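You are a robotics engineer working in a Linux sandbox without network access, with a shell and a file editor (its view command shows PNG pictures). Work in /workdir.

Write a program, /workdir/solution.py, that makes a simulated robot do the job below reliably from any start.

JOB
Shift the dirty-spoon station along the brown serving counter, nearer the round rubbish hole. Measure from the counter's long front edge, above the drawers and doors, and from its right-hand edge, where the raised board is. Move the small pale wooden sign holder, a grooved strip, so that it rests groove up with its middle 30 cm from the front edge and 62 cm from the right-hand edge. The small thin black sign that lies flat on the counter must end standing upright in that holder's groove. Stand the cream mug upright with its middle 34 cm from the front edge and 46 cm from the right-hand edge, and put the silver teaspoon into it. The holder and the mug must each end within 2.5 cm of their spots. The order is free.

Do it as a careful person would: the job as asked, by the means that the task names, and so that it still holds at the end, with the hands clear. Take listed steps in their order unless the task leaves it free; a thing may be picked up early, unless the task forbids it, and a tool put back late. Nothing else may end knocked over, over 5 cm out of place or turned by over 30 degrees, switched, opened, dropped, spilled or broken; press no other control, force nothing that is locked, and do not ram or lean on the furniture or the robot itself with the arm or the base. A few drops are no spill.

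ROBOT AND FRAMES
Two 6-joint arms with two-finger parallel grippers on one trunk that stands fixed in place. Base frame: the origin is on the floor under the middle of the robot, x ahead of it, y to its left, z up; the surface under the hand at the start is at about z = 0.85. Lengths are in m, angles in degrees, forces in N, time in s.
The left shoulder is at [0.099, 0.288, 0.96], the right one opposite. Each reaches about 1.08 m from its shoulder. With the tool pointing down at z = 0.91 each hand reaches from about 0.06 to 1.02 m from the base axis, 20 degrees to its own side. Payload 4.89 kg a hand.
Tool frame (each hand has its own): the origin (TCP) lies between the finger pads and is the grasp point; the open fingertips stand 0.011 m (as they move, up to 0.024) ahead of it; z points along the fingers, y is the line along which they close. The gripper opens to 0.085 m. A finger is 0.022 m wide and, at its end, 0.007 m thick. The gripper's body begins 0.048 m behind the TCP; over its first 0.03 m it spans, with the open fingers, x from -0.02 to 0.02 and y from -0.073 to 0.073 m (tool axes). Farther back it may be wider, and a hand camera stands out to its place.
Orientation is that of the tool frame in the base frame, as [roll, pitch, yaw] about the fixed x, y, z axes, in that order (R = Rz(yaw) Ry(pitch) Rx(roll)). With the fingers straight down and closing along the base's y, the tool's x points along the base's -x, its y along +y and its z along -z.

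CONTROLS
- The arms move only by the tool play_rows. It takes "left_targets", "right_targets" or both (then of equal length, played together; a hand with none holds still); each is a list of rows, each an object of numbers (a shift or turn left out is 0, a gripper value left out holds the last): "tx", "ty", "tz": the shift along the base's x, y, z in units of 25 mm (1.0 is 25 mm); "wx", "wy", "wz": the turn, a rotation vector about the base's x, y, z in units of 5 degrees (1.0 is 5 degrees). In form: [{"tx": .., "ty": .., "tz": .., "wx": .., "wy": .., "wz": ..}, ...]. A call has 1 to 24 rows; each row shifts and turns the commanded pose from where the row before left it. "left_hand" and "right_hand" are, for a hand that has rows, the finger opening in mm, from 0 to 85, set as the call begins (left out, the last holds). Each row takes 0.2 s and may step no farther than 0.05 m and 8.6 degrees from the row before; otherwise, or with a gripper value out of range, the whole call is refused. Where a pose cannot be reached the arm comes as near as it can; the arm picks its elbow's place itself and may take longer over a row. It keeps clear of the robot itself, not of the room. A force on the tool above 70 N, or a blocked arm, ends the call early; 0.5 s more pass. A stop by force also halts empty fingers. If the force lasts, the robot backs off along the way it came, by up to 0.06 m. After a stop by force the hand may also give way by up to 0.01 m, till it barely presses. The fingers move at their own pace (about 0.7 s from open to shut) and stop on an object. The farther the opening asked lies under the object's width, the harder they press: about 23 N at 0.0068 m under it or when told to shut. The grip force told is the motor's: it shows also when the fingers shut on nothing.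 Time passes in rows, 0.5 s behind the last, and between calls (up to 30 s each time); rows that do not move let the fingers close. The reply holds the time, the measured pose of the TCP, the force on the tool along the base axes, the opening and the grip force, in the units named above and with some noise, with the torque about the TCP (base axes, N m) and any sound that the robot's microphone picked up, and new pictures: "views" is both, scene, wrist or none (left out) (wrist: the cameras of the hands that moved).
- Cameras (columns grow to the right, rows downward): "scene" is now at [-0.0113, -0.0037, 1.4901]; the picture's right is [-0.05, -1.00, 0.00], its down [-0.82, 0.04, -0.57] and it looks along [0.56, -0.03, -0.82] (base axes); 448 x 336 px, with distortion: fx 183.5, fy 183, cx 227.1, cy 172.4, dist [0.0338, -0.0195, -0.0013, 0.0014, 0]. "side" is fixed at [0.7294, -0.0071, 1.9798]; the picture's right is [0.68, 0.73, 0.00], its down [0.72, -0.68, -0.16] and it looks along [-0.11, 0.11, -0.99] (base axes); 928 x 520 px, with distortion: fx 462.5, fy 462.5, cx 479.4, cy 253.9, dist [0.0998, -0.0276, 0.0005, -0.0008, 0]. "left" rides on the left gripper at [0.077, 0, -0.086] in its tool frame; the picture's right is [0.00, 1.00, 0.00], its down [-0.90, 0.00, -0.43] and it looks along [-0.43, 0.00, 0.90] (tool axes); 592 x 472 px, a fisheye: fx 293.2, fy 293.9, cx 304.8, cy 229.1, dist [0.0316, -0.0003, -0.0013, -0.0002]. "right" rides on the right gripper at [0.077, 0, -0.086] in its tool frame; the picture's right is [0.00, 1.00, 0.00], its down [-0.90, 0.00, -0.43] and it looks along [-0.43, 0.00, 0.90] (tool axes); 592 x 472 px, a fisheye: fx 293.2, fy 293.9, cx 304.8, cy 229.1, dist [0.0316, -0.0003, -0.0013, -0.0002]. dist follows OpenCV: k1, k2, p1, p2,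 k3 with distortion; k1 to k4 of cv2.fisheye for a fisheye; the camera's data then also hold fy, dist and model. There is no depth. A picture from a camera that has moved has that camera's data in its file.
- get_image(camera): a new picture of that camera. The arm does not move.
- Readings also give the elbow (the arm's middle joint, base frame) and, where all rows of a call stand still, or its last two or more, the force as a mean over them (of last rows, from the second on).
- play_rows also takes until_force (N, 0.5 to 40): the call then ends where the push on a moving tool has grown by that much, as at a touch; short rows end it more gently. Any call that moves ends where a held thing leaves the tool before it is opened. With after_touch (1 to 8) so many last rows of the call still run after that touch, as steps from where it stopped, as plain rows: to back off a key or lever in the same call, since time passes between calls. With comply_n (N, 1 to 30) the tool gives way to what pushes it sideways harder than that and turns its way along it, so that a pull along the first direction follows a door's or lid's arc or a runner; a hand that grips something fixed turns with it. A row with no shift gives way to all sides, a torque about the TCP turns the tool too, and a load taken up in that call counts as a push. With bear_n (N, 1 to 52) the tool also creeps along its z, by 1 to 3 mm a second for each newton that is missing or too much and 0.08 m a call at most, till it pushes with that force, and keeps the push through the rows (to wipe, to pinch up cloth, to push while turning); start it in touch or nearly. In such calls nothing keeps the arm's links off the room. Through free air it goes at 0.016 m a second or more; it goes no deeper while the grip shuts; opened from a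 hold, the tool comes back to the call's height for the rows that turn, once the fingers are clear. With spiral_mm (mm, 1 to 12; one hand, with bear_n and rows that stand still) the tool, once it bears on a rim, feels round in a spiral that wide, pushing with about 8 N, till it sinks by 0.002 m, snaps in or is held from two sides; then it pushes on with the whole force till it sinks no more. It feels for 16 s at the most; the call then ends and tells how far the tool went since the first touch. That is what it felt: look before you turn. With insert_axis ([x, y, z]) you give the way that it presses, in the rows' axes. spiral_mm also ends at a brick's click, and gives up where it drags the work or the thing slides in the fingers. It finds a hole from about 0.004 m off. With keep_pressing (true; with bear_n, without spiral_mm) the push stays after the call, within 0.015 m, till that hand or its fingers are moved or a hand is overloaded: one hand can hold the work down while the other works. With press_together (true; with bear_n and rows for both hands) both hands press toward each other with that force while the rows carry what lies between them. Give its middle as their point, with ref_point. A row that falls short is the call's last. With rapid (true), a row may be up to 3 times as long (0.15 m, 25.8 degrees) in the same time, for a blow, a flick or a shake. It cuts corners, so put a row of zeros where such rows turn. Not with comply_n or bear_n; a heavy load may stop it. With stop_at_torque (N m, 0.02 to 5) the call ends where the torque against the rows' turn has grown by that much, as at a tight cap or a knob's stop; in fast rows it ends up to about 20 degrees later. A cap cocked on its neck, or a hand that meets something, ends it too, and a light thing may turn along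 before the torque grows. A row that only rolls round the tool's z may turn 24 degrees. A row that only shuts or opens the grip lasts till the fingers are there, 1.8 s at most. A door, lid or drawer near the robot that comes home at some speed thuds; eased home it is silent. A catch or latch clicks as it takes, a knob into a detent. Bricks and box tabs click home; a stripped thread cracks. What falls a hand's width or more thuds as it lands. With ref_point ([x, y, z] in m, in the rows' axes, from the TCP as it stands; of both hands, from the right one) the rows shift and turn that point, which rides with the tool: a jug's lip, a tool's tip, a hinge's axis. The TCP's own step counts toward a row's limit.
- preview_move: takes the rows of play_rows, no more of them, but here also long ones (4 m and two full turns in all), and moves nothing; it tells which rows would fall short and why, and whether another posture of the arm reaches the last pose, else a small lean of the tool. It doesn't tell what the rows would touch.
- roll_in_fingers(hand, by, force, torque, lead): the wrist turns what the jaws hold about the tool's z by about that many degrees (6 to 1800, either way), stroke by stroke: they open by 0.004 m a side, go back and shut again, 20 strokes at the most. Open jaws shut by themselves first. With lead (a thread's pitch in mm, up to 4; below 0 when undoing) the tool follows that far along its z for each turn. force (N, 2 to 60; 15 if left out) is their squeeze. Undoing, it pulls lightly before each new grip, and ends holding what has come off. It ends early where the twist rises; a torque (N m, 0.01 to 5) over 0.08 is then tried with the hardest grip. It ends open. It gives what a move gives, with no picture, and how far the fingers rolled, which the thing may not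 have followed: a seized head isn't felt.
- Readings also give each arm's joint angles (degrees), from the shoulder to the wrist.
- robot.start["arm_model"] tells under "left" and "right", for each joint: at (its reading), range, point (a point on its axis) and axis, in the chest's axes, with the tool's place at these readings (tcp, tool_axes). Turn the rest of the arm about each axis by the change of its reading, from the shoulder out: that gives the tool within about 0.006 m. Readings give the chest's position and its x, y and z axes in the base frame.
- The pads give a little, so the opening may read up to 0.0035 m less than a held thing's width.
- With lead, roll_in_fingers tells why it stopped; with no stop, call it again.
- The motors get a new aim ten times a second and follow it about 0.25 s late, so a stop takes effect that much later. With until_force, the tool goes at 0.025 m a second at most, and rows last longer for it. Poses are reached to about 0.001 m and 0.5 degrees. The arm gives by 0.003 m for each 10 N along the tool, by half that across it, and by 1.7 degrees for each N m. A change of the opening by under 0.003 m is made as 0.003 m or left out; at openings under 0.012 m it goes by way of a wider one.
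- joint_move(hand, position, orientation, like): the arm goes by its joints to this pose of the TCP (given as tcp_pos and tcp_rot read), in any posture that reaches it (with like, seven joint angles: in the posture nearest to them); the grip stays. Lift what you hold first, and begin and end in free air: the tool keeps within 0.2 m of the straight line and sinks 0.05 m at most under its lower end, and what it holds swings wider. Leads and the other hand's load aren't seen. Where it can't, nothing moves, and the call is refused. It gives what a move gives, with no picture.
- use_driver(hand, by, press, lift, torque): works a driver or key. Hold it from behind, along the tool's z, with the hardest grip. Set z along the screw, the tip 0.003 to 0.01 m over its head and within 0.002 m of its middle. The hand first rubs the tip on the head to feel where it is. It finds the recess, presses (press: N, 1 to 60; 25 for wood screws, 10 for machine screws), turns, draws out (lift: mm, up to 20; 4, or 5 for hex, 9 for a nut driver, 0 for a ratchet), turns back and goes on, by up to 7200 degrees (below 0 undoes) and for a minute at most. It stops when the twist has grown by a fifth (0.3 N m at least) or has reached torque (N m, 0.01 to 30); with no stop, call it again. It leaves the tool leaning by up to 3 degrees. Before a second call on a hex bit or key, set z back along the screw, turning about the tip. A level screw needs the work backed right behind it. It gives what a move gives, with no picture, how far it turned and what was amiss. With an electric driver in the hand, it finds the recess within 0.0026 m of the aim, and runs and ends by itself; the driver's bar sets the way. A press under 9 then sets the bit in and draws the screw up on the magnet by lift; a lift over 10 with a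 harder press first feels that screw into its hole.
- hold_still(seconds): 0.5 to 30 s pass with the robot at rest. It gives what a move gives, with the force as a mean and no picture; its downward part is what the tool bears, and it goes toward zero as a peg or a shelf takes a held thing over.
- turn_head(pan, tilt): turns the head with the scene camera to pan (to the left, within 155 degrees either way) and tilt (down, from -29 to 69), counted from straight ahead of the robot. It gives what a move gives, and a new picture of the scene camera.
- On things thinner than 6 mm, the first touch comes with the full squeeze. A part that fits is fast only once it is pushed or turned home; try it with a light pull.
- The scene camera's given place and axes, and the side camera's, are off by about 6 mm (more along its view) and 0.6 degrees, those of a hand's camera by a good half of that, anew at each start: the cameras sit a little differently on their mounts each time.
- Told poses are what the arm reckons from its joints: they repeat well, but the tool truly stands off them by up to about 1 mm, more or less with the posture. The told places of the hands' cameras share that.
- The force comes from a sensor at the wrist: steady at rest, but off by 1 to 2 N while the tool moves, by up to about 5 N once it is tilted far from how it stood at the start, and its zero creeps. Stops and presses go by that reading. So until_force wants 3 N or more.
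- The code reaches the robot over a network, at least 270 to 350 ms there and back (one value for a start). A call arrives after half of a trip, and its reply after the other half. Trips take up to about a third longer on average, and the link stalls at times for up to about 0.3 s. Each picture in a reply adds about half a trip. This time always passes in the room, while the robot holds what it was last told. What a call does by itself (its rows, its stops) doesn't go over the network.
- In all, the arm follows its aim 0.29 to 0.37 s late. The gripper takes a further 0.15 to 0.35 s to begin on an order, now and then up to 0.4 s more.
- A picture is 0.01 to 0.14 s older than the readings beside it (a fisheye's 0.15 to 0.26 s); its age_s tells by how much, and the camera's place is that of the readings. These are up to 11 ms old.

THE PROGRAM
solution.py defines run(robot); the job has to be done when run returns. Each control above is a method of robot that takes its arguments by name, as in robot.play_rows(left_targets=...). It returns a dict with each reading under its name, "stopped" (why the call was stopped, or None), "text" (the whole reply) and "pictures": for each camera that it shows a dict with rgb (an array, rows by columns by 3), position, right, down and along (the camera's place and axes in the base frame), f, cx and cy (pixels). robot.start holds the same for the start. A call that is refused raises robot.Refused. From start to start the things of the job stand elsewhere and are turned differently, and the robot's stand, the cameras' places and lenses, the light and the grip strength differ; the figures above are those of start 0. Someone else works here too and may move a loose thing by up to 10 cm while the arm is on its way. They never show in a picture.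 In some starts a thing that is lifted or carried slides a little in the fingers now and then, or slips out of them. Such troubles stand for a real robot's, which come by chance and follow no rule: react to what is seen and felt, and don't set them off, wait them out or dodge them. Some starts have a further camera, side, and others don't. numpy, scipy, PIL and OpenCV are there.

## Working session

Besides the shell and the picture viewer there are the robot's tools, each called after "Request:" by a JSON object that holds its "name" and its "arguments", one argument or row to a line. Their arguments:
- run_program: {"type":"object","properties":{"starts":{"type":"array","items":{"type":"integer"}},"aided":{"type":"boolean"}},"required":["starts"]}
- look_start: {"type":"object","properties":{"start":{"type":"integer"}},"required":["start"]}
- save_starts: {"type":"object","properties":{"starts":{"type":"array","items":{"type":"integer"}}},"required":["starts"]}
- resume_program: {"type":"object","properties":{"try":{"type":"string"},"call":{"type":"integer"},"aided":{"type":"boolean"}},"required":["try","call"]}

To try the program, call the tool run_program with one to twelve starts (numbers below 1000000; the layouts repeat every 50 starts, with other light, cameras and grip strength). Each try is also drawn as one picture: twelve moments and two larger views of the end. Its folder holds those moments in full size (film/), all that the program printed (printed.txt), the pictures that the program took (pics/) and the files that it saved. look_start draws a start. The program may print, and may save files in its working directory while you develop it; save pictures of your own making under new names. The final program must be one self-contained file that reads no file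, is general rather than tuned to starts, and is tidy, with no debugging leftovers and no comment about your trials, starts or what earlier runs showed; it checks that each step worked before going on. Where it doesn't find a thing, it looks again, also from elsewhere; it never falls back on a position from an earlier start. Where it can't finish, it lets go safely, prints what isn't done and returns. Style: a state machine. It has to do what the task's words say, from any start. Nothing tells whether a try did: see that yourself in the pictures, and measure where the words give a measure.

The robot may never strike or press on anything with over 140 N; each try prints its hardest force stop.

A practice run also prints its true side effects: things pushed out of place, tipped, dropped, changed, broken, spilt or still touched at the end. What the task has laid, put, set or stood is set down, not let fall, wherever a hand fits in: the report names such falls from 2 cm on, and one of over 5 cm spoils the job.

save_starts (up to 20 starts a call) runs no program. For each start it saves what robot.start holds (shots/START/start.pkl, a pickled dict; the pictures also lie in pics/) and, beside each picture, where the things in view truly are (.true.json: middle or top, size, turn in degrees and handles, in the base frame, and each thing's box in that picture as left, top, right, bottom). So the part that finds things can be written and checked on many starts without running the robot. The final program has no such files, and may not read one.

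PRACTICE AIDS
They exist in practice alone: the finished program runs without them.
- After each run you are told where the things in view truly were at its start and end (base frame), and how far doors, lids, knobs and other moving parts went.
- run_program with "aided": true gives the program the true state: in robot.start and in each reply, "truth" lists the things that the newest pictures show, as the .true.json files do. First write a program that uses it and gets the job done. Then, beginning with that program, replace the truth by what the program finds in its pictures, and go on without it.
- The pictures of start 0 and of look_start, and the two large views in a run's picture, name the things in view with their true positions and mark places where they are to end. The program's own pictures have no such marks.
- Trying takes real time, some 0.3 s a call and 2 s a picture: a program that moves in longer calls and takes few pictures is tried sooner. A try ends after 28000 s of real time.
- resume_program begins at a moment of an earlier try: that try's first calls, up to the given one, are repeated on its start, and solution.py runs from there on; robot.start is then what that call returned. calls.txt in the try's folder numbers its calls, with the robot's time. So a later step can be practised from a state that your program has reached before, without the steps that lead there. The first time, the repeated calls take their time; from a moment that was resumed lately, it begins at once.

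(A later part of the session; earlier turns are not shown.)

View /workdir/v/a.png

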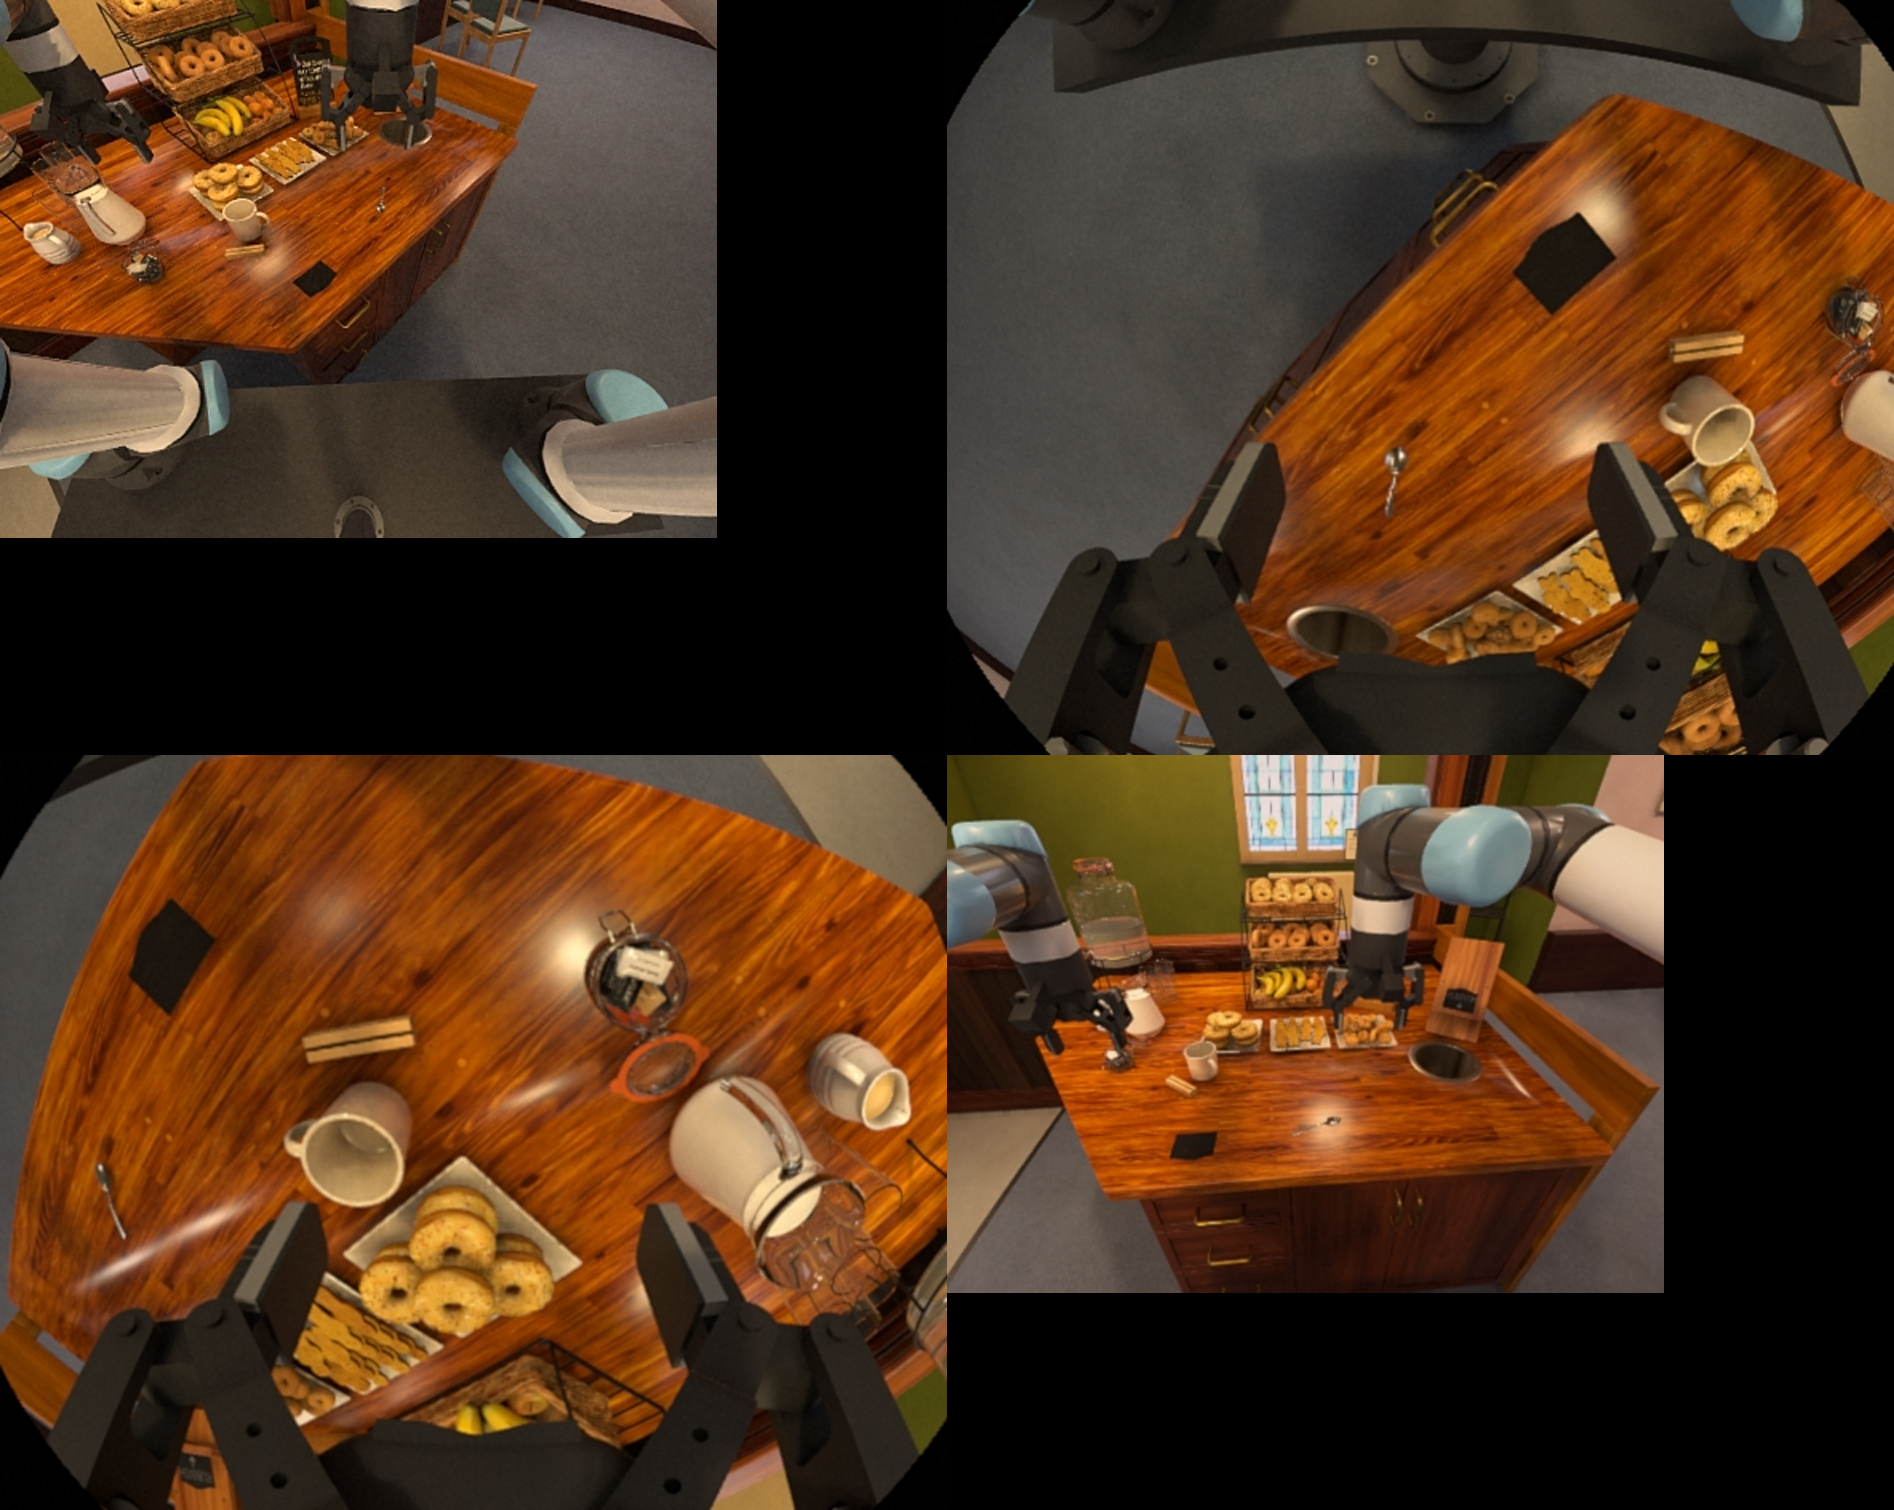

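View /workdir/v/b.png

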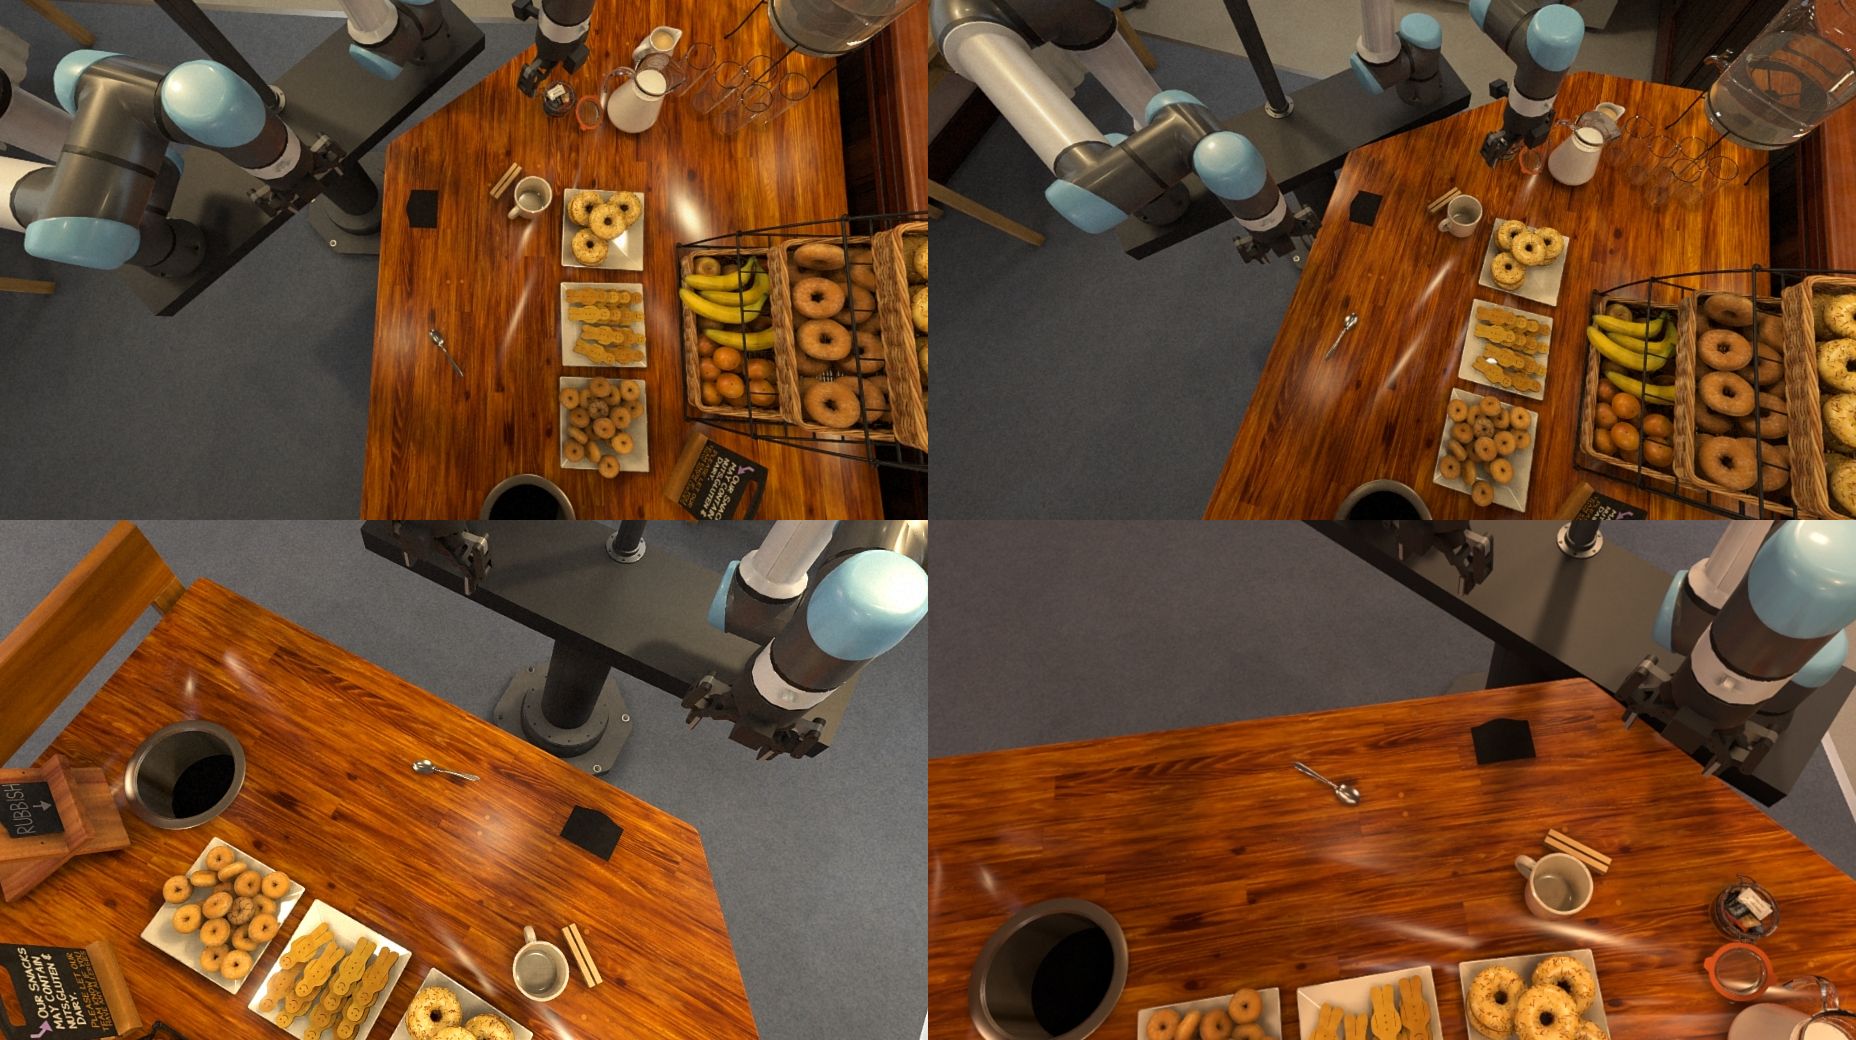

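Request:
{"name": "look_start", "arguments": {
  "start": 20
}}

```text
t: 0.0
left_tcp_pos: [0.4743, 0.2982, 1.2075]
left_tcp_rot: [-180.0, -0.1, 180.0]
left_force: [0.0, 0.0, 0.0]
left_ft_torque: [0.0, 0.0, 0.0]
left_finger_gap: 0.0852
left_gripper_force: 0.1
left_joint angles: [-1.7, -10.1, 0.0, 89.7, 79.5, 90.0, -1.7]
left_elbow: [-0.0139, 0.4109, 1.3782]
right_tcp_pos: [0.4535, -0.1386, 1.2384]
right_tcp_rot: [-180.0, 0.0, -180.0]
right_force: [0.0, 0.0, 0.0]
right_ft_torque: [0.0, 0.0, 0.0]
right_finger_gap: 0.0852
right_gripper_force: 0.1
right_joint angles: [19.5, -2.0, 0.0, 77.9, 75.9, 90.0, 19.5]
right_elbow: [0.0432, -0.418, 1.385]
chest position: [-0.0, 0.0001, 0.9602]
chest axes: [[1.0, -0.0002, 0.0], [0.0002, 1.0, 0.0], [0.0, 0.0, 1.0]]
head pan, tilt: [-5.2, 33.2]
pictures: runs/003_start20/pics/000_scene.png, runs/003_start20/pics/000_right.png, runs/003_start20/pics/000_left.png, runs/003_start20/pics/000_side.png
```

View /workdir/runs/003_start20/pics/000_side.png

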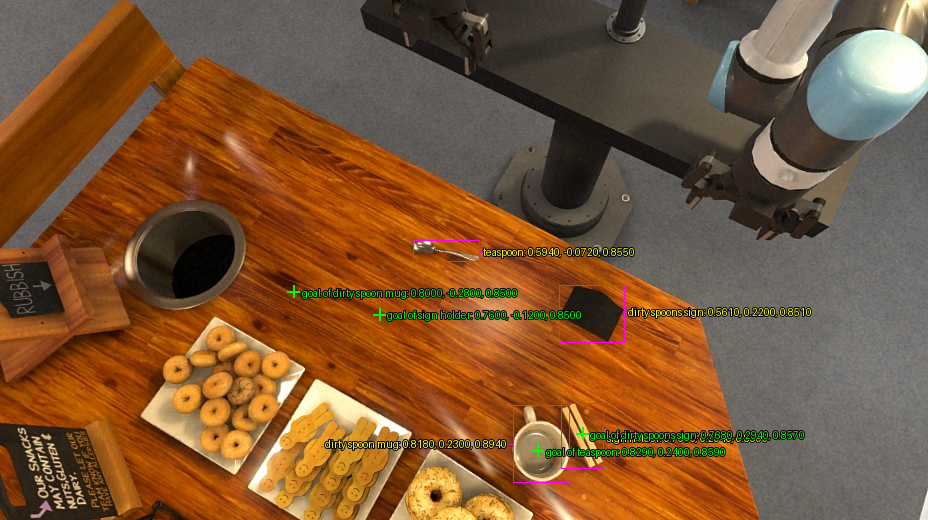

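View /workdir/v/c.png

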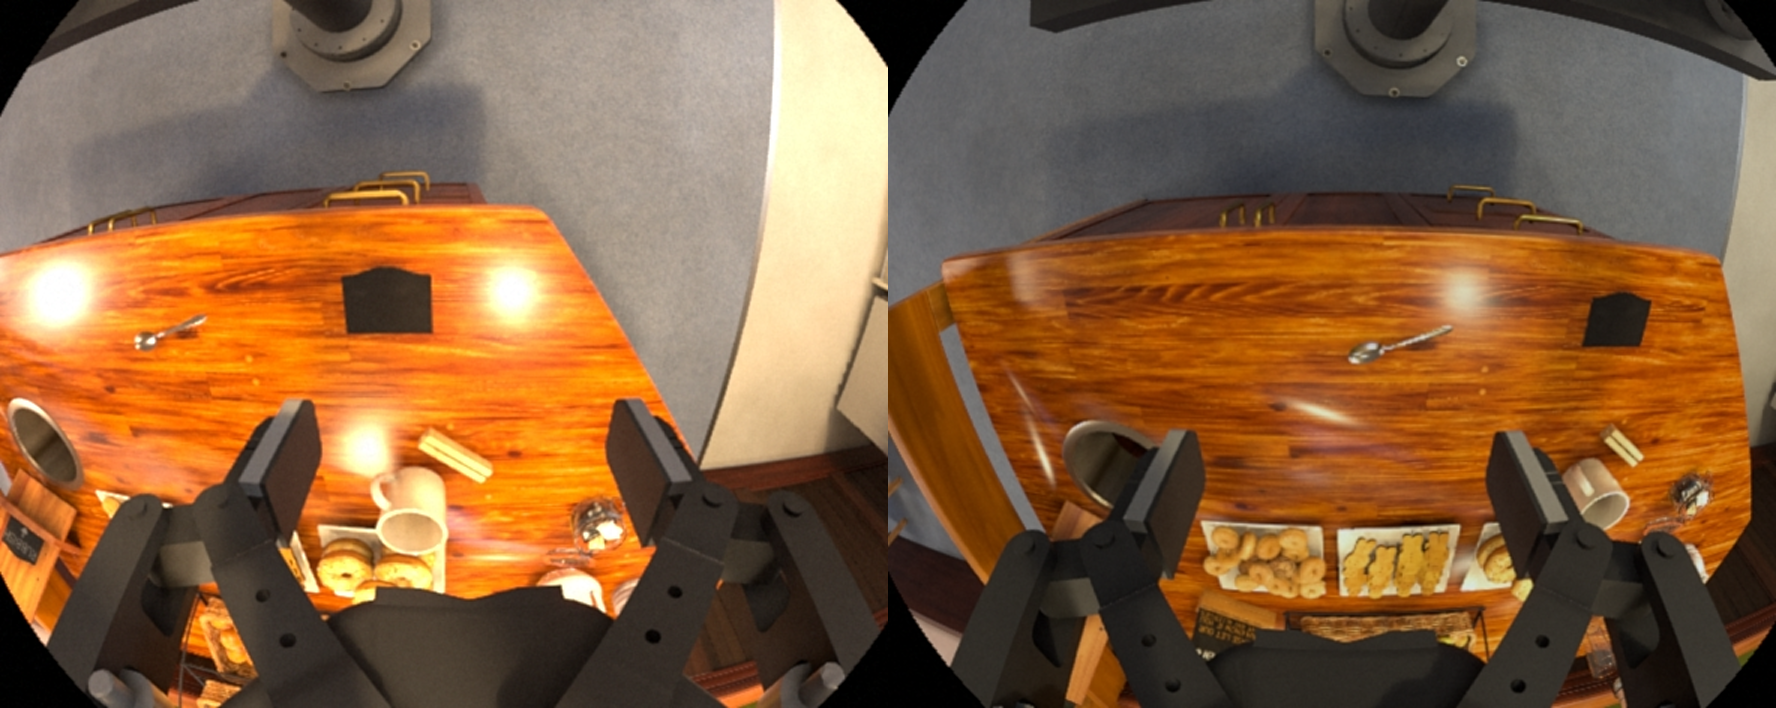

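```bash
cd /workdir; ls runs runs/*
```

```text
runs:
003_start20

runs/003_start20:
pics
```

```bash
mkdir -p /workdir/dev && cd /workdir/dev && cat > core0.py <<'E'
import math
import cv2
import numpy as np
from scipy.spatial.transform import Rotation as Rot, Slerp

UP = np.array([0.0, 0.0, 1.0])

def unit(v):
    v = np.asarray(v, float)
    return v / np.linalg.norm(v)

def heading(deg):
    return np.array([math.cos(math.radians(deg)), math.sin(math.radians(deg)), 0.0])

def bearing(v):
    return math.degrees(math.atan2(v[1], v[0]))

def turn(axis, deg):
    return Rot.from_rotvec(unit(axis) * math.radians(deg)).as_matrix()

def pose(p, R):
    T = np.eye(4); T[:3, :3] = R; T[:3, 3] = p
    return T

def shifted(T, d):
    return pose(T[:3, 3] + d, T[:3, :3])

def tool_axes(back, lean=0.0):
    """Fingers down, camera on the side of heading `back`; lean>0 swings the wrist toward the camera side."""
    x = heading(back); z = -UP; y = np.cross(z, x)
    return turn(y, -lean) @ np.column_stack([x, y, z])

def between(A, B, step, angle):
    d = np.linalg.norm(B[:3, 3] - A[:3, 3])
    w = Rot.from_matrix(B[:3, :3] @ A[:3, :3].T).as_rotvec()
    n = max(1, math.ceil(max(d / step, math.degrees(np.linalg.norm(w)) / angle) - 1e-6))
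    return [pose(A[:3, 3] + (B[:3, 3] - A[:3, 3]) * k / n, Rot.from_rotvec(w * k / n).as_matrix() @ A[:3, :3]) for k in range(1, n + 1)]

class Chain:
    def __init__(self, start, side):
        m = start["arm_model"][side]
        self.live = [i for i, a in enumerate(m["axis"]) if np.linalg.norm(a) > 0.5]
        chest = np.array(start["chest position"]); C = np.array(start["chest axes"]).T
        self.at = np.radians(m["at"])[self.live]
        self.range = np.radians(m["range"])[self.live]
        self.axis = np.array([unit(C @ m["axis"][i]) for i in self.live])
        self.point = np.array([chest + C @ m["point"][i] for i in self.live])
        self.tool = pose(chest + C @ m["tcp"], Rot.from_matrix(C @ np.array(m["tool_axes"]).T).as_matrix())
        self.K = [np.array([[0, -a[2], a[1]], [a[2], 0, -a[0]], [-a[1], a[0], 0]]) for a in self.axis]
    def forward(self, q):
        R, t = np.eye(3), np.zeros(3); axes, points = [], []
        for a, p, K, d in zip(self.axis, self.point, self.K, q - self.at):
            axes.append(R @ a); points.append(R @ p + t)
            S = np.eye(3) + math.sin(d) * K + (1 - math.cos(d)) * (K @ K)
            t = R @ (p - S @ p) + t; R = R @ S
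        return pose(t, R) @ self.tool, np.array(axes), np.array(points)
    def solve(self, T, q):
        for _ in range(25):
            F, axes, points = self.forward(q)
            e = np.r_[T[:3, 3] - F[:3, 3], cv2.Rodrigues(T[:3, :3] @ F[:3, :3].T)[0].ravel()]
            if np.abs(e).max() < 3e-4:
                return q
            J = np.vstack([np.cross(axes, F[:3, 3] - points).T, axes.T])
            d = np.linalg.solve(J.T @ J + 1e-5 * np.eye(6), J.T @ e)
            q = q + d * min(1.0, 0.4 / np.abs(d).max())
        return None
    def follow(self, q, poses):
        T = self.forward(q)[0]
        for B in poses:
            for P in between(T, B, 0.06, 15):
                q = self.solve(P, q)
                if q is None: return None
            T = B
        return q
E
cat > util.py <<'E'
import pickle,json,glob,numpy as np
from core0 import *
def load(i):
    s=pickle.load(open(f'/workdir/shots/{i}/start.pkl','rb'))
    th={}
    for f in glob.glob(f'/workdir/shots/{i}/pics/*.true.json'):
        for t in json.load(open(f))['things']: th.setdefault(t['name'],t)
    return s,th
def frame(th):
    t=th['middle counter top']; u=heading(t['yaw']+90); v=heading(t['yaw']+180)
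    o=np.array(t['top'])-0.34*u-0.64*v
    return o,u,v
E
cat > kin1.py <<'E'
from util import *
np.set_printoptions(precision=3,suppress=True,linewidth=200)
for i in (0,7,28,20):
    s,th=load(i); o,u,v=frame(th); ch=Chain(s,'right')
    print(i,o,[ (n,round((th[n]['centre']-o)@u,3),round((th[n]['centre']-o)@v,3)) for n in ('teaspoon','sign holder','dirty spoon mug','dirty spoons sign')])
    for vv in (0.96,0.86):
      for hd in (0,20,35):
        for al in (0,15,30):
          for cam in (1,):
            z=heading(bearing(u)+hd); x=cam*np.cross(UP,z); 
            R=np.column_stack([x,np.cross(z,x),z]); R=turn(v,al)@R
            T=pose(o-0.03*u+vv*v,R)
            q=ch.follow(ch.at,[shifted(T,[0,0,.2]),T])
            if q is None: print(vv,hd,al,None);continue
            P=ch.forward(q)[2]
            print(vv,hd,al,np.degrees(q).round(0),P[3],P[4])
E
python3 kin1.py
```

```text
0 [ 1.025 -0.658  0.85 ] [('teaspoon', np.float64(0.176), np.float64(0.61)), ('sign holder', np.float64(0.309), np.float64(1.035)), ('dirty spoon mug', np.float64(0.358), np.float64(0.971)), ('dirty spoons sign', np.float64(0.102), np.float64(0.96))]
0.96 0 0 [ 39.  70. 136. 296.  84.  90.] [ 0.234 -0.27   0.75 ] [ 0.154 -0.172  0.75 ]
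0.96 0 15 [ 39.  59. 144. 278.  84.  88.] [ 0.22  -0.281  0.816] [ 0.14  -0.182  0.816]
0.96 0 30 [ 40.  43. 148. 251.  85.  87.] [ 0.219 -0.278  0.885] [ 0.138 -0.181  0.885]
0.96 20 0 [ 20.  71. 136. 298.  45.  90.] [ 0.265 -0.339  0.75 ] [ 0.223 -0.22   0.75 ]
0.96 20 15 [ 20.  61. 146. 277.  46.  81.] [ 0.241 -0.345  0.815] [ 0.197 -0.226  0.815]
0.96 20 30 [ 23.  45. 151. 248.  51.  76.] [ 0.237 -0.339  0.884] [ 0.189 -0.221  0.884]
0.96 35 0 [ 11.  68. 133. 291.  21.  90.] [ 0.308 -0.363  0.75 ] [ 0.283 -0.239  0.75 ]
0.96 35 15 [ 12.  60. 144. 262.  24.  70.] [ 0.264 -0.369  0.816] [ 0.238 -0.245  0.816]
0.96 35 30 [ 14.  43. 150. 230.  31.  60.] [ 0.257 -0.363  0.888] [ 0.225 -0.24   0.888]
0.86 0 0 [ 14.  73. 139. 301.  59.  90.] [ 0.254 -0.366  0.75 ] [ 0.225 -0.242  0.75 ]
0.86 0 15 [ 15.  62. 147. 282.  61.  81.] [ 0.234 -0.367  0.817] [ 0.202 -0.244  0.817]
0.86 0 30 [ 18.  45. 152. 254.  67.  76.] [ 0.234 -0.357  0.887] [ 0.196 -0.236  0.887]
0.86 20 0 [ -1.  70. 135. 296.  24.  90.] [ 0.291 -0.417  0.75 ] [ 0.294 -0.291  0.75 ]
0.86 20 15 [  0.  60. 147. 266.  28.  67.] [ 0.248 -0.412  0.823] [ 0.247 -0.285  0.823]
0.86 20 30 [  4.  41. 153. 233.  37.  57.] [ 0.246 -0.401  0.9  ] [ 0.238 -0.274  0.9  ]
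0.86 35 0 [ -5.  67. 129. 286.   5.  90.] [ 0.343 -0.436  0.75 ] [ 0.354 -0.31   0.75 ]
0.86 35 15 [ -4.  50. 149. 222.  13.  33.] [ 0.259 -0.426  0.862] [ 0.267 -0.299  0.862]
0.86 35 30 [ -1.  32. 150. 193.  25.  31.] [ 0.273 -0.416  0.93 ] [ 0.275 -0.289  0.93 ]
7 [ 0.954 -0.658  0.85 ] [('teaspoon', np.float64(0.161), np.float64(0.625)), ('sign holder', np.float64(0.309), np.float64(1.035)), ('dirty spoon mug', np.float64(0.359), np.float64(0.97)), ('dirty spoons sign', np.float64(0.102), np.float64(0.96))]
0.96 0 0 [ 52.  72. 138. 300.  97.  90.] [ 0.183 -0.249  0.75 ] [ 0.083 -0.172  0.75 ]
0.96 0 15 [ 52.  61. 146. 282.  97.  92.] [ 0.173 -0.264  0.816] [ 0.073 -0.186  0.816]
0.96 0 30 [ 51.  45. 151. 256.  95.  93.] [ 0.174 -0.267  0.885] [ 0.074 -0.188  0.885]
0.96 20 0 [ 28.  76. 141. 307.  53.  90.] [ 0.211 -0.332  0.75 ] [ 0.152 -0.22   0.75 ]
0.96 20 15 [ 29.  67. 150. 290.  54.  85.] [ 0.192 -0.34   0.814] [ 0.131 -0.229  0.814]
0.96 20 30 [ 30.  50. 156. 262.  58.  81.] [ 0.19  -0.336  0.881] [ 0.125 -0.226  0.881]
0.96 35 0 [ 16.  74. 139. 303.  26.  90.] [ 0.246 -0.361  0.75 ] [ 0.212 -0.239  0.75 ]
0.96 35 15 [ 16.  67. 150. 280.  28.  75.] [ 0.21  -0.369  0.812] [ 0.174 -0.247  0.812]
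0.96 35 30 [ 19.  50. 156. 249.  34.  67.] [ 0.203 -0.364  0.881] [ 0.162 -0.244  0.881]
0.86 0 0 [ 20.  80. 143. 313.  65.  90.] [ 0.198 -0.361  0.75 ] [ 0.154 -0.242  0.75 ]
0.86 0 15 [ 22.  70. 153. 297.  68.  84.] [ 0.18  -0.365  0.817] [ 0.133 -0.247  0.817]
0.86 0 30 [ 25.  51. 158. 268.  72.  79.] [ 0.182 -0.357  0.886] [ 0.129 -0.241  0.886]
0.86 20 0 [ -2.  78. 143. 311.  23.  90.] [ 0.219 -0.417  0.75 ] [ 0.222 -0.29   0.75 ]
0.86 20 15 [  0.  72. 155. 286.  28.  67.] [ 0.178 -0.412  0.823] [ 0.177 -0.285  0.823]
0.86 20 30 [  5.  50. 161. 252.  38.  59.] [ 0.18  -0.402  0.898] [ 0.169 -0.276  0.898]
0.86 35 0 [ -6.  72. 138. 300.   4.  90.] [ 0.269 -0.436  0.75 ] [ 0.283 -0.309  0.75 ]
0.86 35 15 [ -5.  59. 159. 237.  13.  28.] [ 0.183 -0.423  0.869] [ 0.193 -0.297  0.869]
0.86 35 30 [ -1.  35. 160. 206.  25.  30.] [ 0.201 -0.416  0.93 ] [ 0.203 -0.289  0.93 ]
28 [ 1.061 -0.693  0.85 ] [('teaspoon', np.float64(0.146), np.float64(0.682)), ('sign holder', np.float64(0.307), np.float64(1.035)), ('dirty spoon mug', np.float64(0.358), np.float64(0.97)), ('dirty spoons sign', np.float64(0.1), np.float64(0.96))]
0.96 0 0 [ 26.  72. 138. 300.  71.  90.] [ 0.246 -0.32   0.75 ] [ 0.19  -0.207  0.75 ]
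0.96 0 15 [ 27.  61. 146. 281.  73.  85.] [ 0.229 -0.326  0.817] [ 0.172 -0.213  0.817]
0.96 0 30 [ 29.  44. 151. 254.  76.  82.] [ 0.229 -0.32   0.886] [ 0.168 -0.208  0.885]
0.96 20 0 [  8.  71. 136. 298.  33.  90.] [ 0.278 -0.38   0.75 ] [ 0.259 -0.255  0.75 ]
0.96 20 15 [ 10.  61. 147. 274.  36.  75.] [ 0.245 -0.381  0.818] [ 0.224 -0.256  0.818]
0.96 20 30 [ 13.  43. 152. 242.  44.  67.] [ 0.242 -0.372  0.891] [ 0.214 -0.248  0.891]
0.96 35 0 [  3.  68. 131. 289.  13.  90.] [ 0.325 -0.401  0.75 ] [ 0.319 -0.274  0.75 ]
0.96 35 15 [  4.  57. 146. 249.  18.  55.] [ 0.262 -0.4    0.83 ] [ 0.254 -0.273  0.83 ]
0.96 35 30 [  6.  38. 150. 214.  27.  46.] [ 0.262 -0.391  0.907] [ 0.248 -0.265  0.907]
0.86 0 0 [  2.  72. 138. 300.  47.  90.] [ 0.266 -0.404  0.75 ] [ 0.261 -0.277  0.75 ]
0.86 0 15 [  4.  62. 147. 280.  51.  77.] [ 0.242 -0.4    0.819] [ 0.233 -0.274  0.819]
0.86 0 30 [  8.  44. 152. 250.  58.  69.] [ 0.243 -0.388  0.89 ] [ 0.225 -0.262  0.89 ]
0.86 20 0 [ -9.  69. 133. 291.  16.  90.] [ 0.31  -0.451  0.75 ] [ 0.33  -0.325  0.75 ]
0.86 20 15 [ -7.  57. 147. 254.  22.  57.] [ 0.254 -0.438  0.833] [ 0.271 -0.312  0.833]
0.86 20 30 [ -4.  37. 152. 219.  33.  47.] [ 0.258 -0.425  0.912] [ 0.265 -0.299  0.912]
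0.86 35 0 None
0.86 35 15 [ -9.  38. 149. 185.  12.   7.] [ 0.275 -0.449  0.904] [ 0.296 -0.323  0.904]
0.86 35 30 [ -7.  26. 147. 172.  24.  17.] [ 0.295 -0.44   0.952] [ 0.309 -0.314  0.952]
20 [ 0.46 -0.74  0.85] [('teaspoon', np.float64(0.134), np.float64(0.668)), ('sign holder', np.float64(0.308), np.float64(1.034)), ('dirty spoon mug', np.float64(0.358), np.float64(0.97)), ('dirty spoons sign', np.float64(0.101), np.float64(0.96))]
0.96 0 0 [ 67.  75.  69. 234. 157.  90.] [0.305 0.17  0.75 ] [0.188 0.22  0.75 ]
0.96 0 15 [ 66.  62.  86. 204. 152. 120.] [0.29  0.118 0.829] [0.174 0.169 0.829]
0.96 0 30 [ 64.  51.  92. 180. 141. 136.] [0.3   0.093 0.911] [0.186 0.148 0.911]
0.96 20 0 [ 62.  70.  86. 246. 132.  90.] [0.315 0.078 0.75 ] [0.203 0.137 0.75 ]
0.96 20 15 [ 61.  60.  96. 227. 129. 107.] [0.307 0.049 0.814] [0.195 0.109 0.814]
0.96 20 30 [ 59.  51. 101. 209. 122. 120.] [0.314 0.025 0.88 ] [0.205 0.089 0.88 ]
0.96 35 0 [ 56.  67.  95. 252. 111.  90.] [0.338 0.011 0.75 ] [0.232 0.081 0.75 ]
0.96 35 15 [ 56.  60. 102. 238. 109. 103.] [ 0.331 -0.009  0.804] [0.226 0.062 0.804]
0.96 35 30 [ 54.  52. 106. 223. 104. 115.] [ 0.336 -0.028  0.858] [0.234 0.047 0.858]
0.86 0 0 [ 63.  69.  90. 249. 153.  90.] [0.301 0.062 0.75 ] [0.188 0.12  0.75 ]
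0.86 0 15 [ 62.  57. 103. 220. 148. 116.] [0.285 0.016 0.826] [0.173 0.076 0.826]
0.86 0 30 [ 60.  45. 109. 196. 138. 131.] [ 0.292 -0.009  0.905] [0.182 0.055 0.905]
0.86 20 0 [ 56.  66. 104. 259. 126.  90.] [ 0.308 -0.033  0.75 ] [0.203 0.037 0.75 ]
0.86 20 15 [ 56.  56. 112. 241. 124. 105.] [ 0.299 -0.059  0.813] [0.194 0.013 0.813]
0.86 20 30 [ 53.  46. 117. 222. 117. 117.] [ 0.304 -0.081  0.879] [ 0.202 -0.005  0.879]
0.86 35 0 [ 49.  65. 111. 266. 104.  90.] [ 0.327 -0.102  0.75 ] [ 0.232 -0.019  0.75 ]
0.86 35 15 [ 48.  57. 117. 251. 102. 101.] [ 0.319 -0.12   0.804] [ 0.224 -0.035  0.804]
0.86 35 30 [ 46.  48. 122. 235.  97. 111.] [ 0.322 -0.137  0.858] [ 0.23  -0.049  0.858]
```

```bash
cd /workdir/dev && cat > exp_common.py <<'E'
import pickle
class Bot:
    def __init__(s, robot):
        s.r=robot; s.last=robot.start; s.truth={}; s.note(robot.start); s.pics=[]
        s.chain={h:Chain(robot.start,h) for h in ('left','right')} if 'arm_model' in robot.start else None
    def note(s,rep):
        s.last={**s.last,**rep}
        tr=rep.get('truth') or []
        if isinstance(tr,dict): tr=tr.get('things',[])
        for t in tr: s.truth[t['name']]=t
        return rep
    def T(s,h):
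        return pose(s.last[h+'_tcp_pos'],Rot.from_euler('xyz',s.last[h+'_tcp_rot'],degrees=True).as_matrix())
    def q(s,h): return np.radians(s.last[h+'_joint angles'])[s.chain[h].live]
    def rows(s,A,poses):
        out=[]
        for B in poses:
            d=(B[:3,3]-A[:3,3])/0.025; w=np.degrees(Rot.from_matrix(B[:3,:3]@A[:3,:3].T).as_rotvec())/5
            out.append(dict(zip(('tx','ty','tz','wx','wy','wz'),map(float,np.r_[d,w])))); A=B
        return out
    def move(s,h,*goals,step=0.04,angle=8,grip=None,tag='',**kw):
        A=s.T(h); P=[]; C=A
        for G in goals: P+=between(C,G,step,angle); C=G
        rows=s.rows(A,P)
        if grip is not None: kw[h+'_hand']=grip
        while rows:
            rep=s.note(s.r.play_rows(**{h+'_targets':rows[:24]},**kw)); rows=rows[24:]
            if rep['stopped']: print('STOP',rep['stopped']); break
        E=s.T(h)
        print(tag,h,'t',rep['t'],'pos',rep[h+'_tcp_pos'],'err',((E[:3,3]-C[:3,3])*1000).round(1),round(np.degrees(Rot.from_matrix(E[:3,:3]@C[:3,:3].T).magnitude()),2),'F',rep[h+'_force'],'gap',rep[h+'_finger_gap'],rep[h+'_gripper_force'],rep[h+'_joint angles'])
        return rep
    def grip(s,h,mm,n=5):
        rep=s.note(s.r.play_rows(**{h+'_targets':[{}]*n,h+'_hand':mm}))
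        print('grip',mm,rep[h+'_finger_gap'],rep[h+'_gripper_force'],rep[h+'_force'],rep['stopped'],rep['t'])
        return rep
    def pic(s,cam,tag=''):
        rep=s.note(s.r.get_image(camera=cam)); p=dict(rep['pictures'][cam]); p['cam']=cam; p['tag']=tag
        p['tool']={h:s.T(h) for h in ('left','right')}; p['gap']={h:s.last[h+'_finger_gap'] for h in ('left','right')}; p['truth']=dict(s.truth)
        s.pics.append(p); cv2.imwrite(f'p{len(s.pics):02d}_{cam}_{tag}.png',p['rgb'][:,:,::-1]); return p
    def save(s): pickle.dump(s.pics,open('pics.pkl','wb'))
    def show(s,*names):
        for n in names:
            t=s.truth[n]; print('   TRUE',n,t['centre'],t.get('yaw'),t.get('tilt'),t.get('foot_top_z'))
    def frame(s):
        t=s.truth['middle counter top']; u=heading(t['yaw']+90); v=heading(t['yaw']+180)
        return np.array(t['top'])-0.34*u-0.64*v,u,v
SIGN,HOLDER,MUG,SPOON='dirty spoons sign','sign holder','dirty spoon mug','teaspoon'
def aim(eye,target,up=UP):
    """tool pose whose camera sits at eye and looks at target"""
    a=unit(target-eye); r=unit(np.cross(a,up)); d=np.cross(a,r)
    C=np.array([[0,1,0],[-0.9031,0,-0.4295],[-0.4295,0,0.9031]]).T
    R=np.column_stack([r,d,a])@C.T
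    R=Rot.from_matrix(R).as_matrix()
    return pose(eye-R@np.array([0.077,0,-0.086]),R)
E
cat > exp1.py <<'E'
def run(robot):
    b=Bot(robot)
    try: go(b)
    finally: b.save()
def go(b):
    print({k:type(v) for k,v in b.r.start.items()})
    o,u,v=b.frame(); ub=bearing(u)
    b.move('left',pose([0.33,0.68,1.2],tool_axes(200)))
    sg=np.array(b.truth[SIGN]['centre']); sg[2]=0.85
    R=tool_axes(ub+180)
    b.move('right',pose(sg+0.2*UP+0.02*u,R),grip=40); b.pic('right','high')
    b.move('right',pose(sg+0.08*UP+0.02*u,R)); b.pic('right','low')
    b.move('right',pose(sg+0.036*UP+0.02*u,R),step=0.02)
    r=b.move('right',pose(sg+0.015*UP+0.02*u,R),step=0.002,until_force=4,tag='touch'); print(r['text'])
    T=b.T('right'); d=(sg-o)@u-0.039+0.03
    r=b.move('right',shifted(T,-d*u),step=0.008,bear_n=6,tag='drag'); print(r['text'])
    T=b.T('right'); b.move('right',shifted(T,0.06*UP),step=0.02); b.pic('right','slid'); b.show(SIGN)
    sg=np.array(b.truth[SIGN]['centre']); crest=sg-0.039*u; crest[2]=0.85
    print('overhang',-(crest-o)@u)
    al=35; g=0.04; dd=0.026
    z=u*math.cos(math.radians(al))-UP*math.sin(math.radians(al)); n=np.cross(z,v); n*=np.sign(n[2])
    R=np.column_stack([v,np.cross(z,v),z])
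    G=pose(crest+(dd-0.023)*z+g/2*n,R)
    b.move('right',shifted(b.T('right'),0.06*UP),shifted(G,-0.045*u+0.1*UP))
    b.move('left',aim(crest+0.3*v+0.1*UP+0.02*u,crest),grip=85)
    b.move('right',shifted(G,-0.045*u-0.004*UP),step=0.02); b.pic('right','pre'); b.pic('left','pre')
    b.move('right',shifted(G,-0.004*UP),step=0.008,until_force=8); b.pic('right','under'); b.pic('left','under')
    ph=math.radians(22)
    b.move('right',*[shifted(G,0.078*((1-math.cos(f))*u+math.sin(f)*UP)) for f in np.linspace(0,ph,6)]); b.pic('left','raised'); b.show(SIGN)
    b.grip('right',0); b.pic('left','shut'); b.pic('right','shut'); b.show(SIGN)
    b.move('right',shifted(b.T('right'),0.03*UP),step=0.01)
    b.move('right',pose(sg+0.1*UP+0.06*u,tool_axes(bearing(v))),step=0.02,angle=5); b.pic('left','up'); b.pic('right','up'); b.pic('scene','up'); b.show(SIGN)
E
cat core0.py exp_common.py exp1.py > ../solution.py
```

```text
(no output)
```

Request:
{"name": "run_program", "arguments": {
  "starts": [0],
  "aided": true
}}

```text
start 0: the program ran to its end; ended at 48 s after 28 calls; force stops 1, the hardest at 82 N; side effects: none; picture: runs/004_start0/film.png
truly, at the start (base frame, m): sign holder middle [0.512, 0.292, 0.859], turned -82.0 degrees; middle counter top top [0.813, 0.035, 0.85], turned -45.0 degrees; dirty spoons sign middle [0.418, 0.093, 0.851], turned -45.0 degrees; dirty spoons holder groove top [0.512, 0.292, 0.857], turned -82.0 degrees; dirty spoon mug middle [0.592, 0.282, 0.894], turned -3.0 degrees; teaspoon middle [0.718, -0.102, 0.855], turned 171.0 degrees; sugar sachet middle [0.458, 0.518, 0.895], turned -28.0 degrees; sweetener sachet middle [0.441, 0.529, 0.899], turned -103.0 degrees; sweetener sachet middle [0.439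, 0.528, 0.894], turned -88.0 degrees; cinnamon sachet middle [0.472, 0.522, 0.889], turned -59.0 degrees; sugar sachet middle [0.449, 0.508, 0.884], turned -17.0 degrees; demerara sachet middle [0.461, 0.529, 0.89], turned 42.0 degrees; cinnamon sachet middle [0.47, 0.531, 0.89], turned -23.0 degrees; sugar sachet middle [0.458, 0.54, 0.889], turned 16.0 degrees; sachet jar clip middle [0.411, 0.508, 0.882], turned to 150.0 degrees (shut 0.0, open 150.0); sugar sachet middle [0.436, 0.52, 0.88], turned -71.0 degrees
truly, at the end (base frame, m): sign holder middle [0.512, 0.292, 0.859], turned -82.0 degrees; middle counter top top [0.813, 0.035, 0.85], turned -45.0 degrees; dirty spoons sign middle [0.457, 0.011, 0.851], turned -48.0 degrees; dirty spoons holder groove top [0.512, 0.292, 0.857], turned -82.0 degrees; dirty spoon mug middle [0.592, 0.282, 0.894], turned -3.0 degrees; teaspoon middle [0.718, -0.102, 0.855], turned 171.0 degrees; sweetener sachet middle [0.441, 0.529, 0.899], turned -103.0 degrees; sugar sachet middle [0.449, 0.508, 0.884], turned -17.0 degrees; sweetener sachet middle [0.439, 0.528, 0.894], turned -88.0 degrees; sugar sachet middle [0.458, 0.518, 0.895], turned -28.0 degrees; demerara sachet middle [0.461, 0.529, 0.89], turned 42.0 degrees; sachet jar middle [0.455, 0.526, 0.878], turned -45.0 degrees; sugar sachet middle [0.458, 0.54, 0.889], turned 16.0 degrees; cinnamon sachet middle [0.47, 0.531, 0.89], turned -23.0 degrees; top counter drawer middle [0.55, 0.156, 0.674], slid to 0.0 (shut 0.0, open 0.38); sachet jar lid middle [0.53, 0.558, 0.877], turned to 207.0 degrees (shut 0.0, open 207.0)
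truly, parts that move: sachet jar clip turns from 0 (shut) to 150 (open) degrees: 150 at the start, 150 to 150 on the way, 150 at the end; top counter drawer slides from 0 (shut) to 380 (open) mm: 0 at the start, 0 to 0 on the way, 0 at the end; sachet jar lid turns from 0 (shut) to 207 (open) degrees: 207 at the start, 207 to 207 on the way, 207 at the end
: 0.0852
left_gripper_force: 0.0
left_joint angles: [-64.8, -18.4, 0.0, 96.8, 78.4, 90.2, -44.8]
left_elbow: [0.009, 0.2958, 1.363]
right_tcp_pos: [0.3676, 0.0415, 0.8723]
right_tcp_rot: [180.0, 0.3, -135.1]
right_force: [2.7, 3.4, 6.8]
right_ft_torque: [0.03, 0.06, -0.05]
right_finger_gap: 0.0404
right_gripper_force: 0.5
right_joint angles: [42.3, 18.4, 0.0, 111.1, 129.9, 90.0, -2.6]
right_elbow: [0.155, -0.3241, 1.3631]
right joints allow a turn about the tool's z of: [170.0, -170.0]
chest position: [0.0, 0.0001, 0.9599]
chest axes: [[1.0, 0.0, 0.0], [0.0, 1.0, -0.0001], [0.0, 0.0001, 1.0]]
head pan, tilt: [-2.8, 55.6]
 right t 17.0 pos [0.3667, 0.0403, 0.9292] err [-0.9 -1.2 -3.1] 0.0 F [0.0, 0.2, -0.4] gap 0.04 0.1 [42.3, 13.5, 0.0, 107.6, 121.4, 90.0, -2.6]
   TRUE dirty spoons sign [0.457, 0.011, 0.851] -48.0 90 [0.85, 0.853]
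overhang -0.0322994231491121
 right t 21.6 pos [0.4071, -0.0389, 0.9649] err [-0.4 -0.4  0.2] 0.22 F [0.0, -0.1, 3.3] gap 0.04 0.1 [24.3, 8.7, 0.0, 146.6, 208.4, 73.0, 77.6]
 left t 24.8 pos [0.3101, 0.3808, 1.0265] err [ 16.2 242.4 142.4] 61.29 F [2.0, -0.3, 0.0] gap 0.0852 0.2 [-67.0, -28.2, 0.0, 133.2, 50.7, 62.5, -12.9]
 right t 27.0 pos [0.4071, -0.0386, 0.8606] err [-0.4 -0.1 -0.1] 0.37 F [-0.8, -1.8, 6.7] gap 0.0445 0.0 [24.2, 34.5, 0.0, 147.4, 235.3, 72.8, 77.7]
STOP stopped in row 2 (right hand): the force on the tool changed by as much as was asked; the commanded pose now lies on the row's line, as far along as the tool got
 right t 29.6 pos [0.4084, -0.0372, 0.8608] err [-30.9 -30.5   0.1] 0.33 F [-1.9, -0.4, 6.1] gap 0.0449 0.1 [24.7, 33.9, 0.0, 147.0, 233.9, 73.5, 78.0]
STOP stopped in row 4 (right hand): the force on the tool passed its limit at 82 N (the readings are from after the stop); the commanded pose is now the measured one
 right t 32.2 pos [0.4212, -0.0238, 0.8571] err [-22.1 -21.1 -36.8] 2.12 F [0.0, 0.0, 5.1] gap 0.0757 0.0 [26.0, 32.9, 0.0, 143.7, 227.9, 74.7, 78.4]
   TRUE dirty spoons sign [0.457, 0.011, 0.851] -48.0 90 [0.85, 0.853]
grip 0 0.0712 9.7 [-8.9, -13.1, -2.6] None 39.6
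   TRUE dirty spoons sign [0.457, 0.011, 0.851] -48.0 90 [0.85, 0.853]
 right t 43.0 pos [0.4234, -0.0218, 0.8873] err [3.2 3.1 2.5] 0.41 F [0.3, -0.1, 2.9] gap 0.0 18.4 [26.1, 26.5, 0.0, 143.7, 221.7, 74.7, 78.6]
 right t 46.2 pos [0.4994, 0.053, 0.951] err [-0.  -0.4  0. ] 0.32 F [0.1, 0.1, -0.2] gap 0.0 17.8 [35.2, 23.9, 0.0, 89.3, 113.0, 90.1, 80.1]
   TRUE dirty spoons sign [0.457, 0.011, 0.851] -48.0 90 [0.85, 0.853]
```

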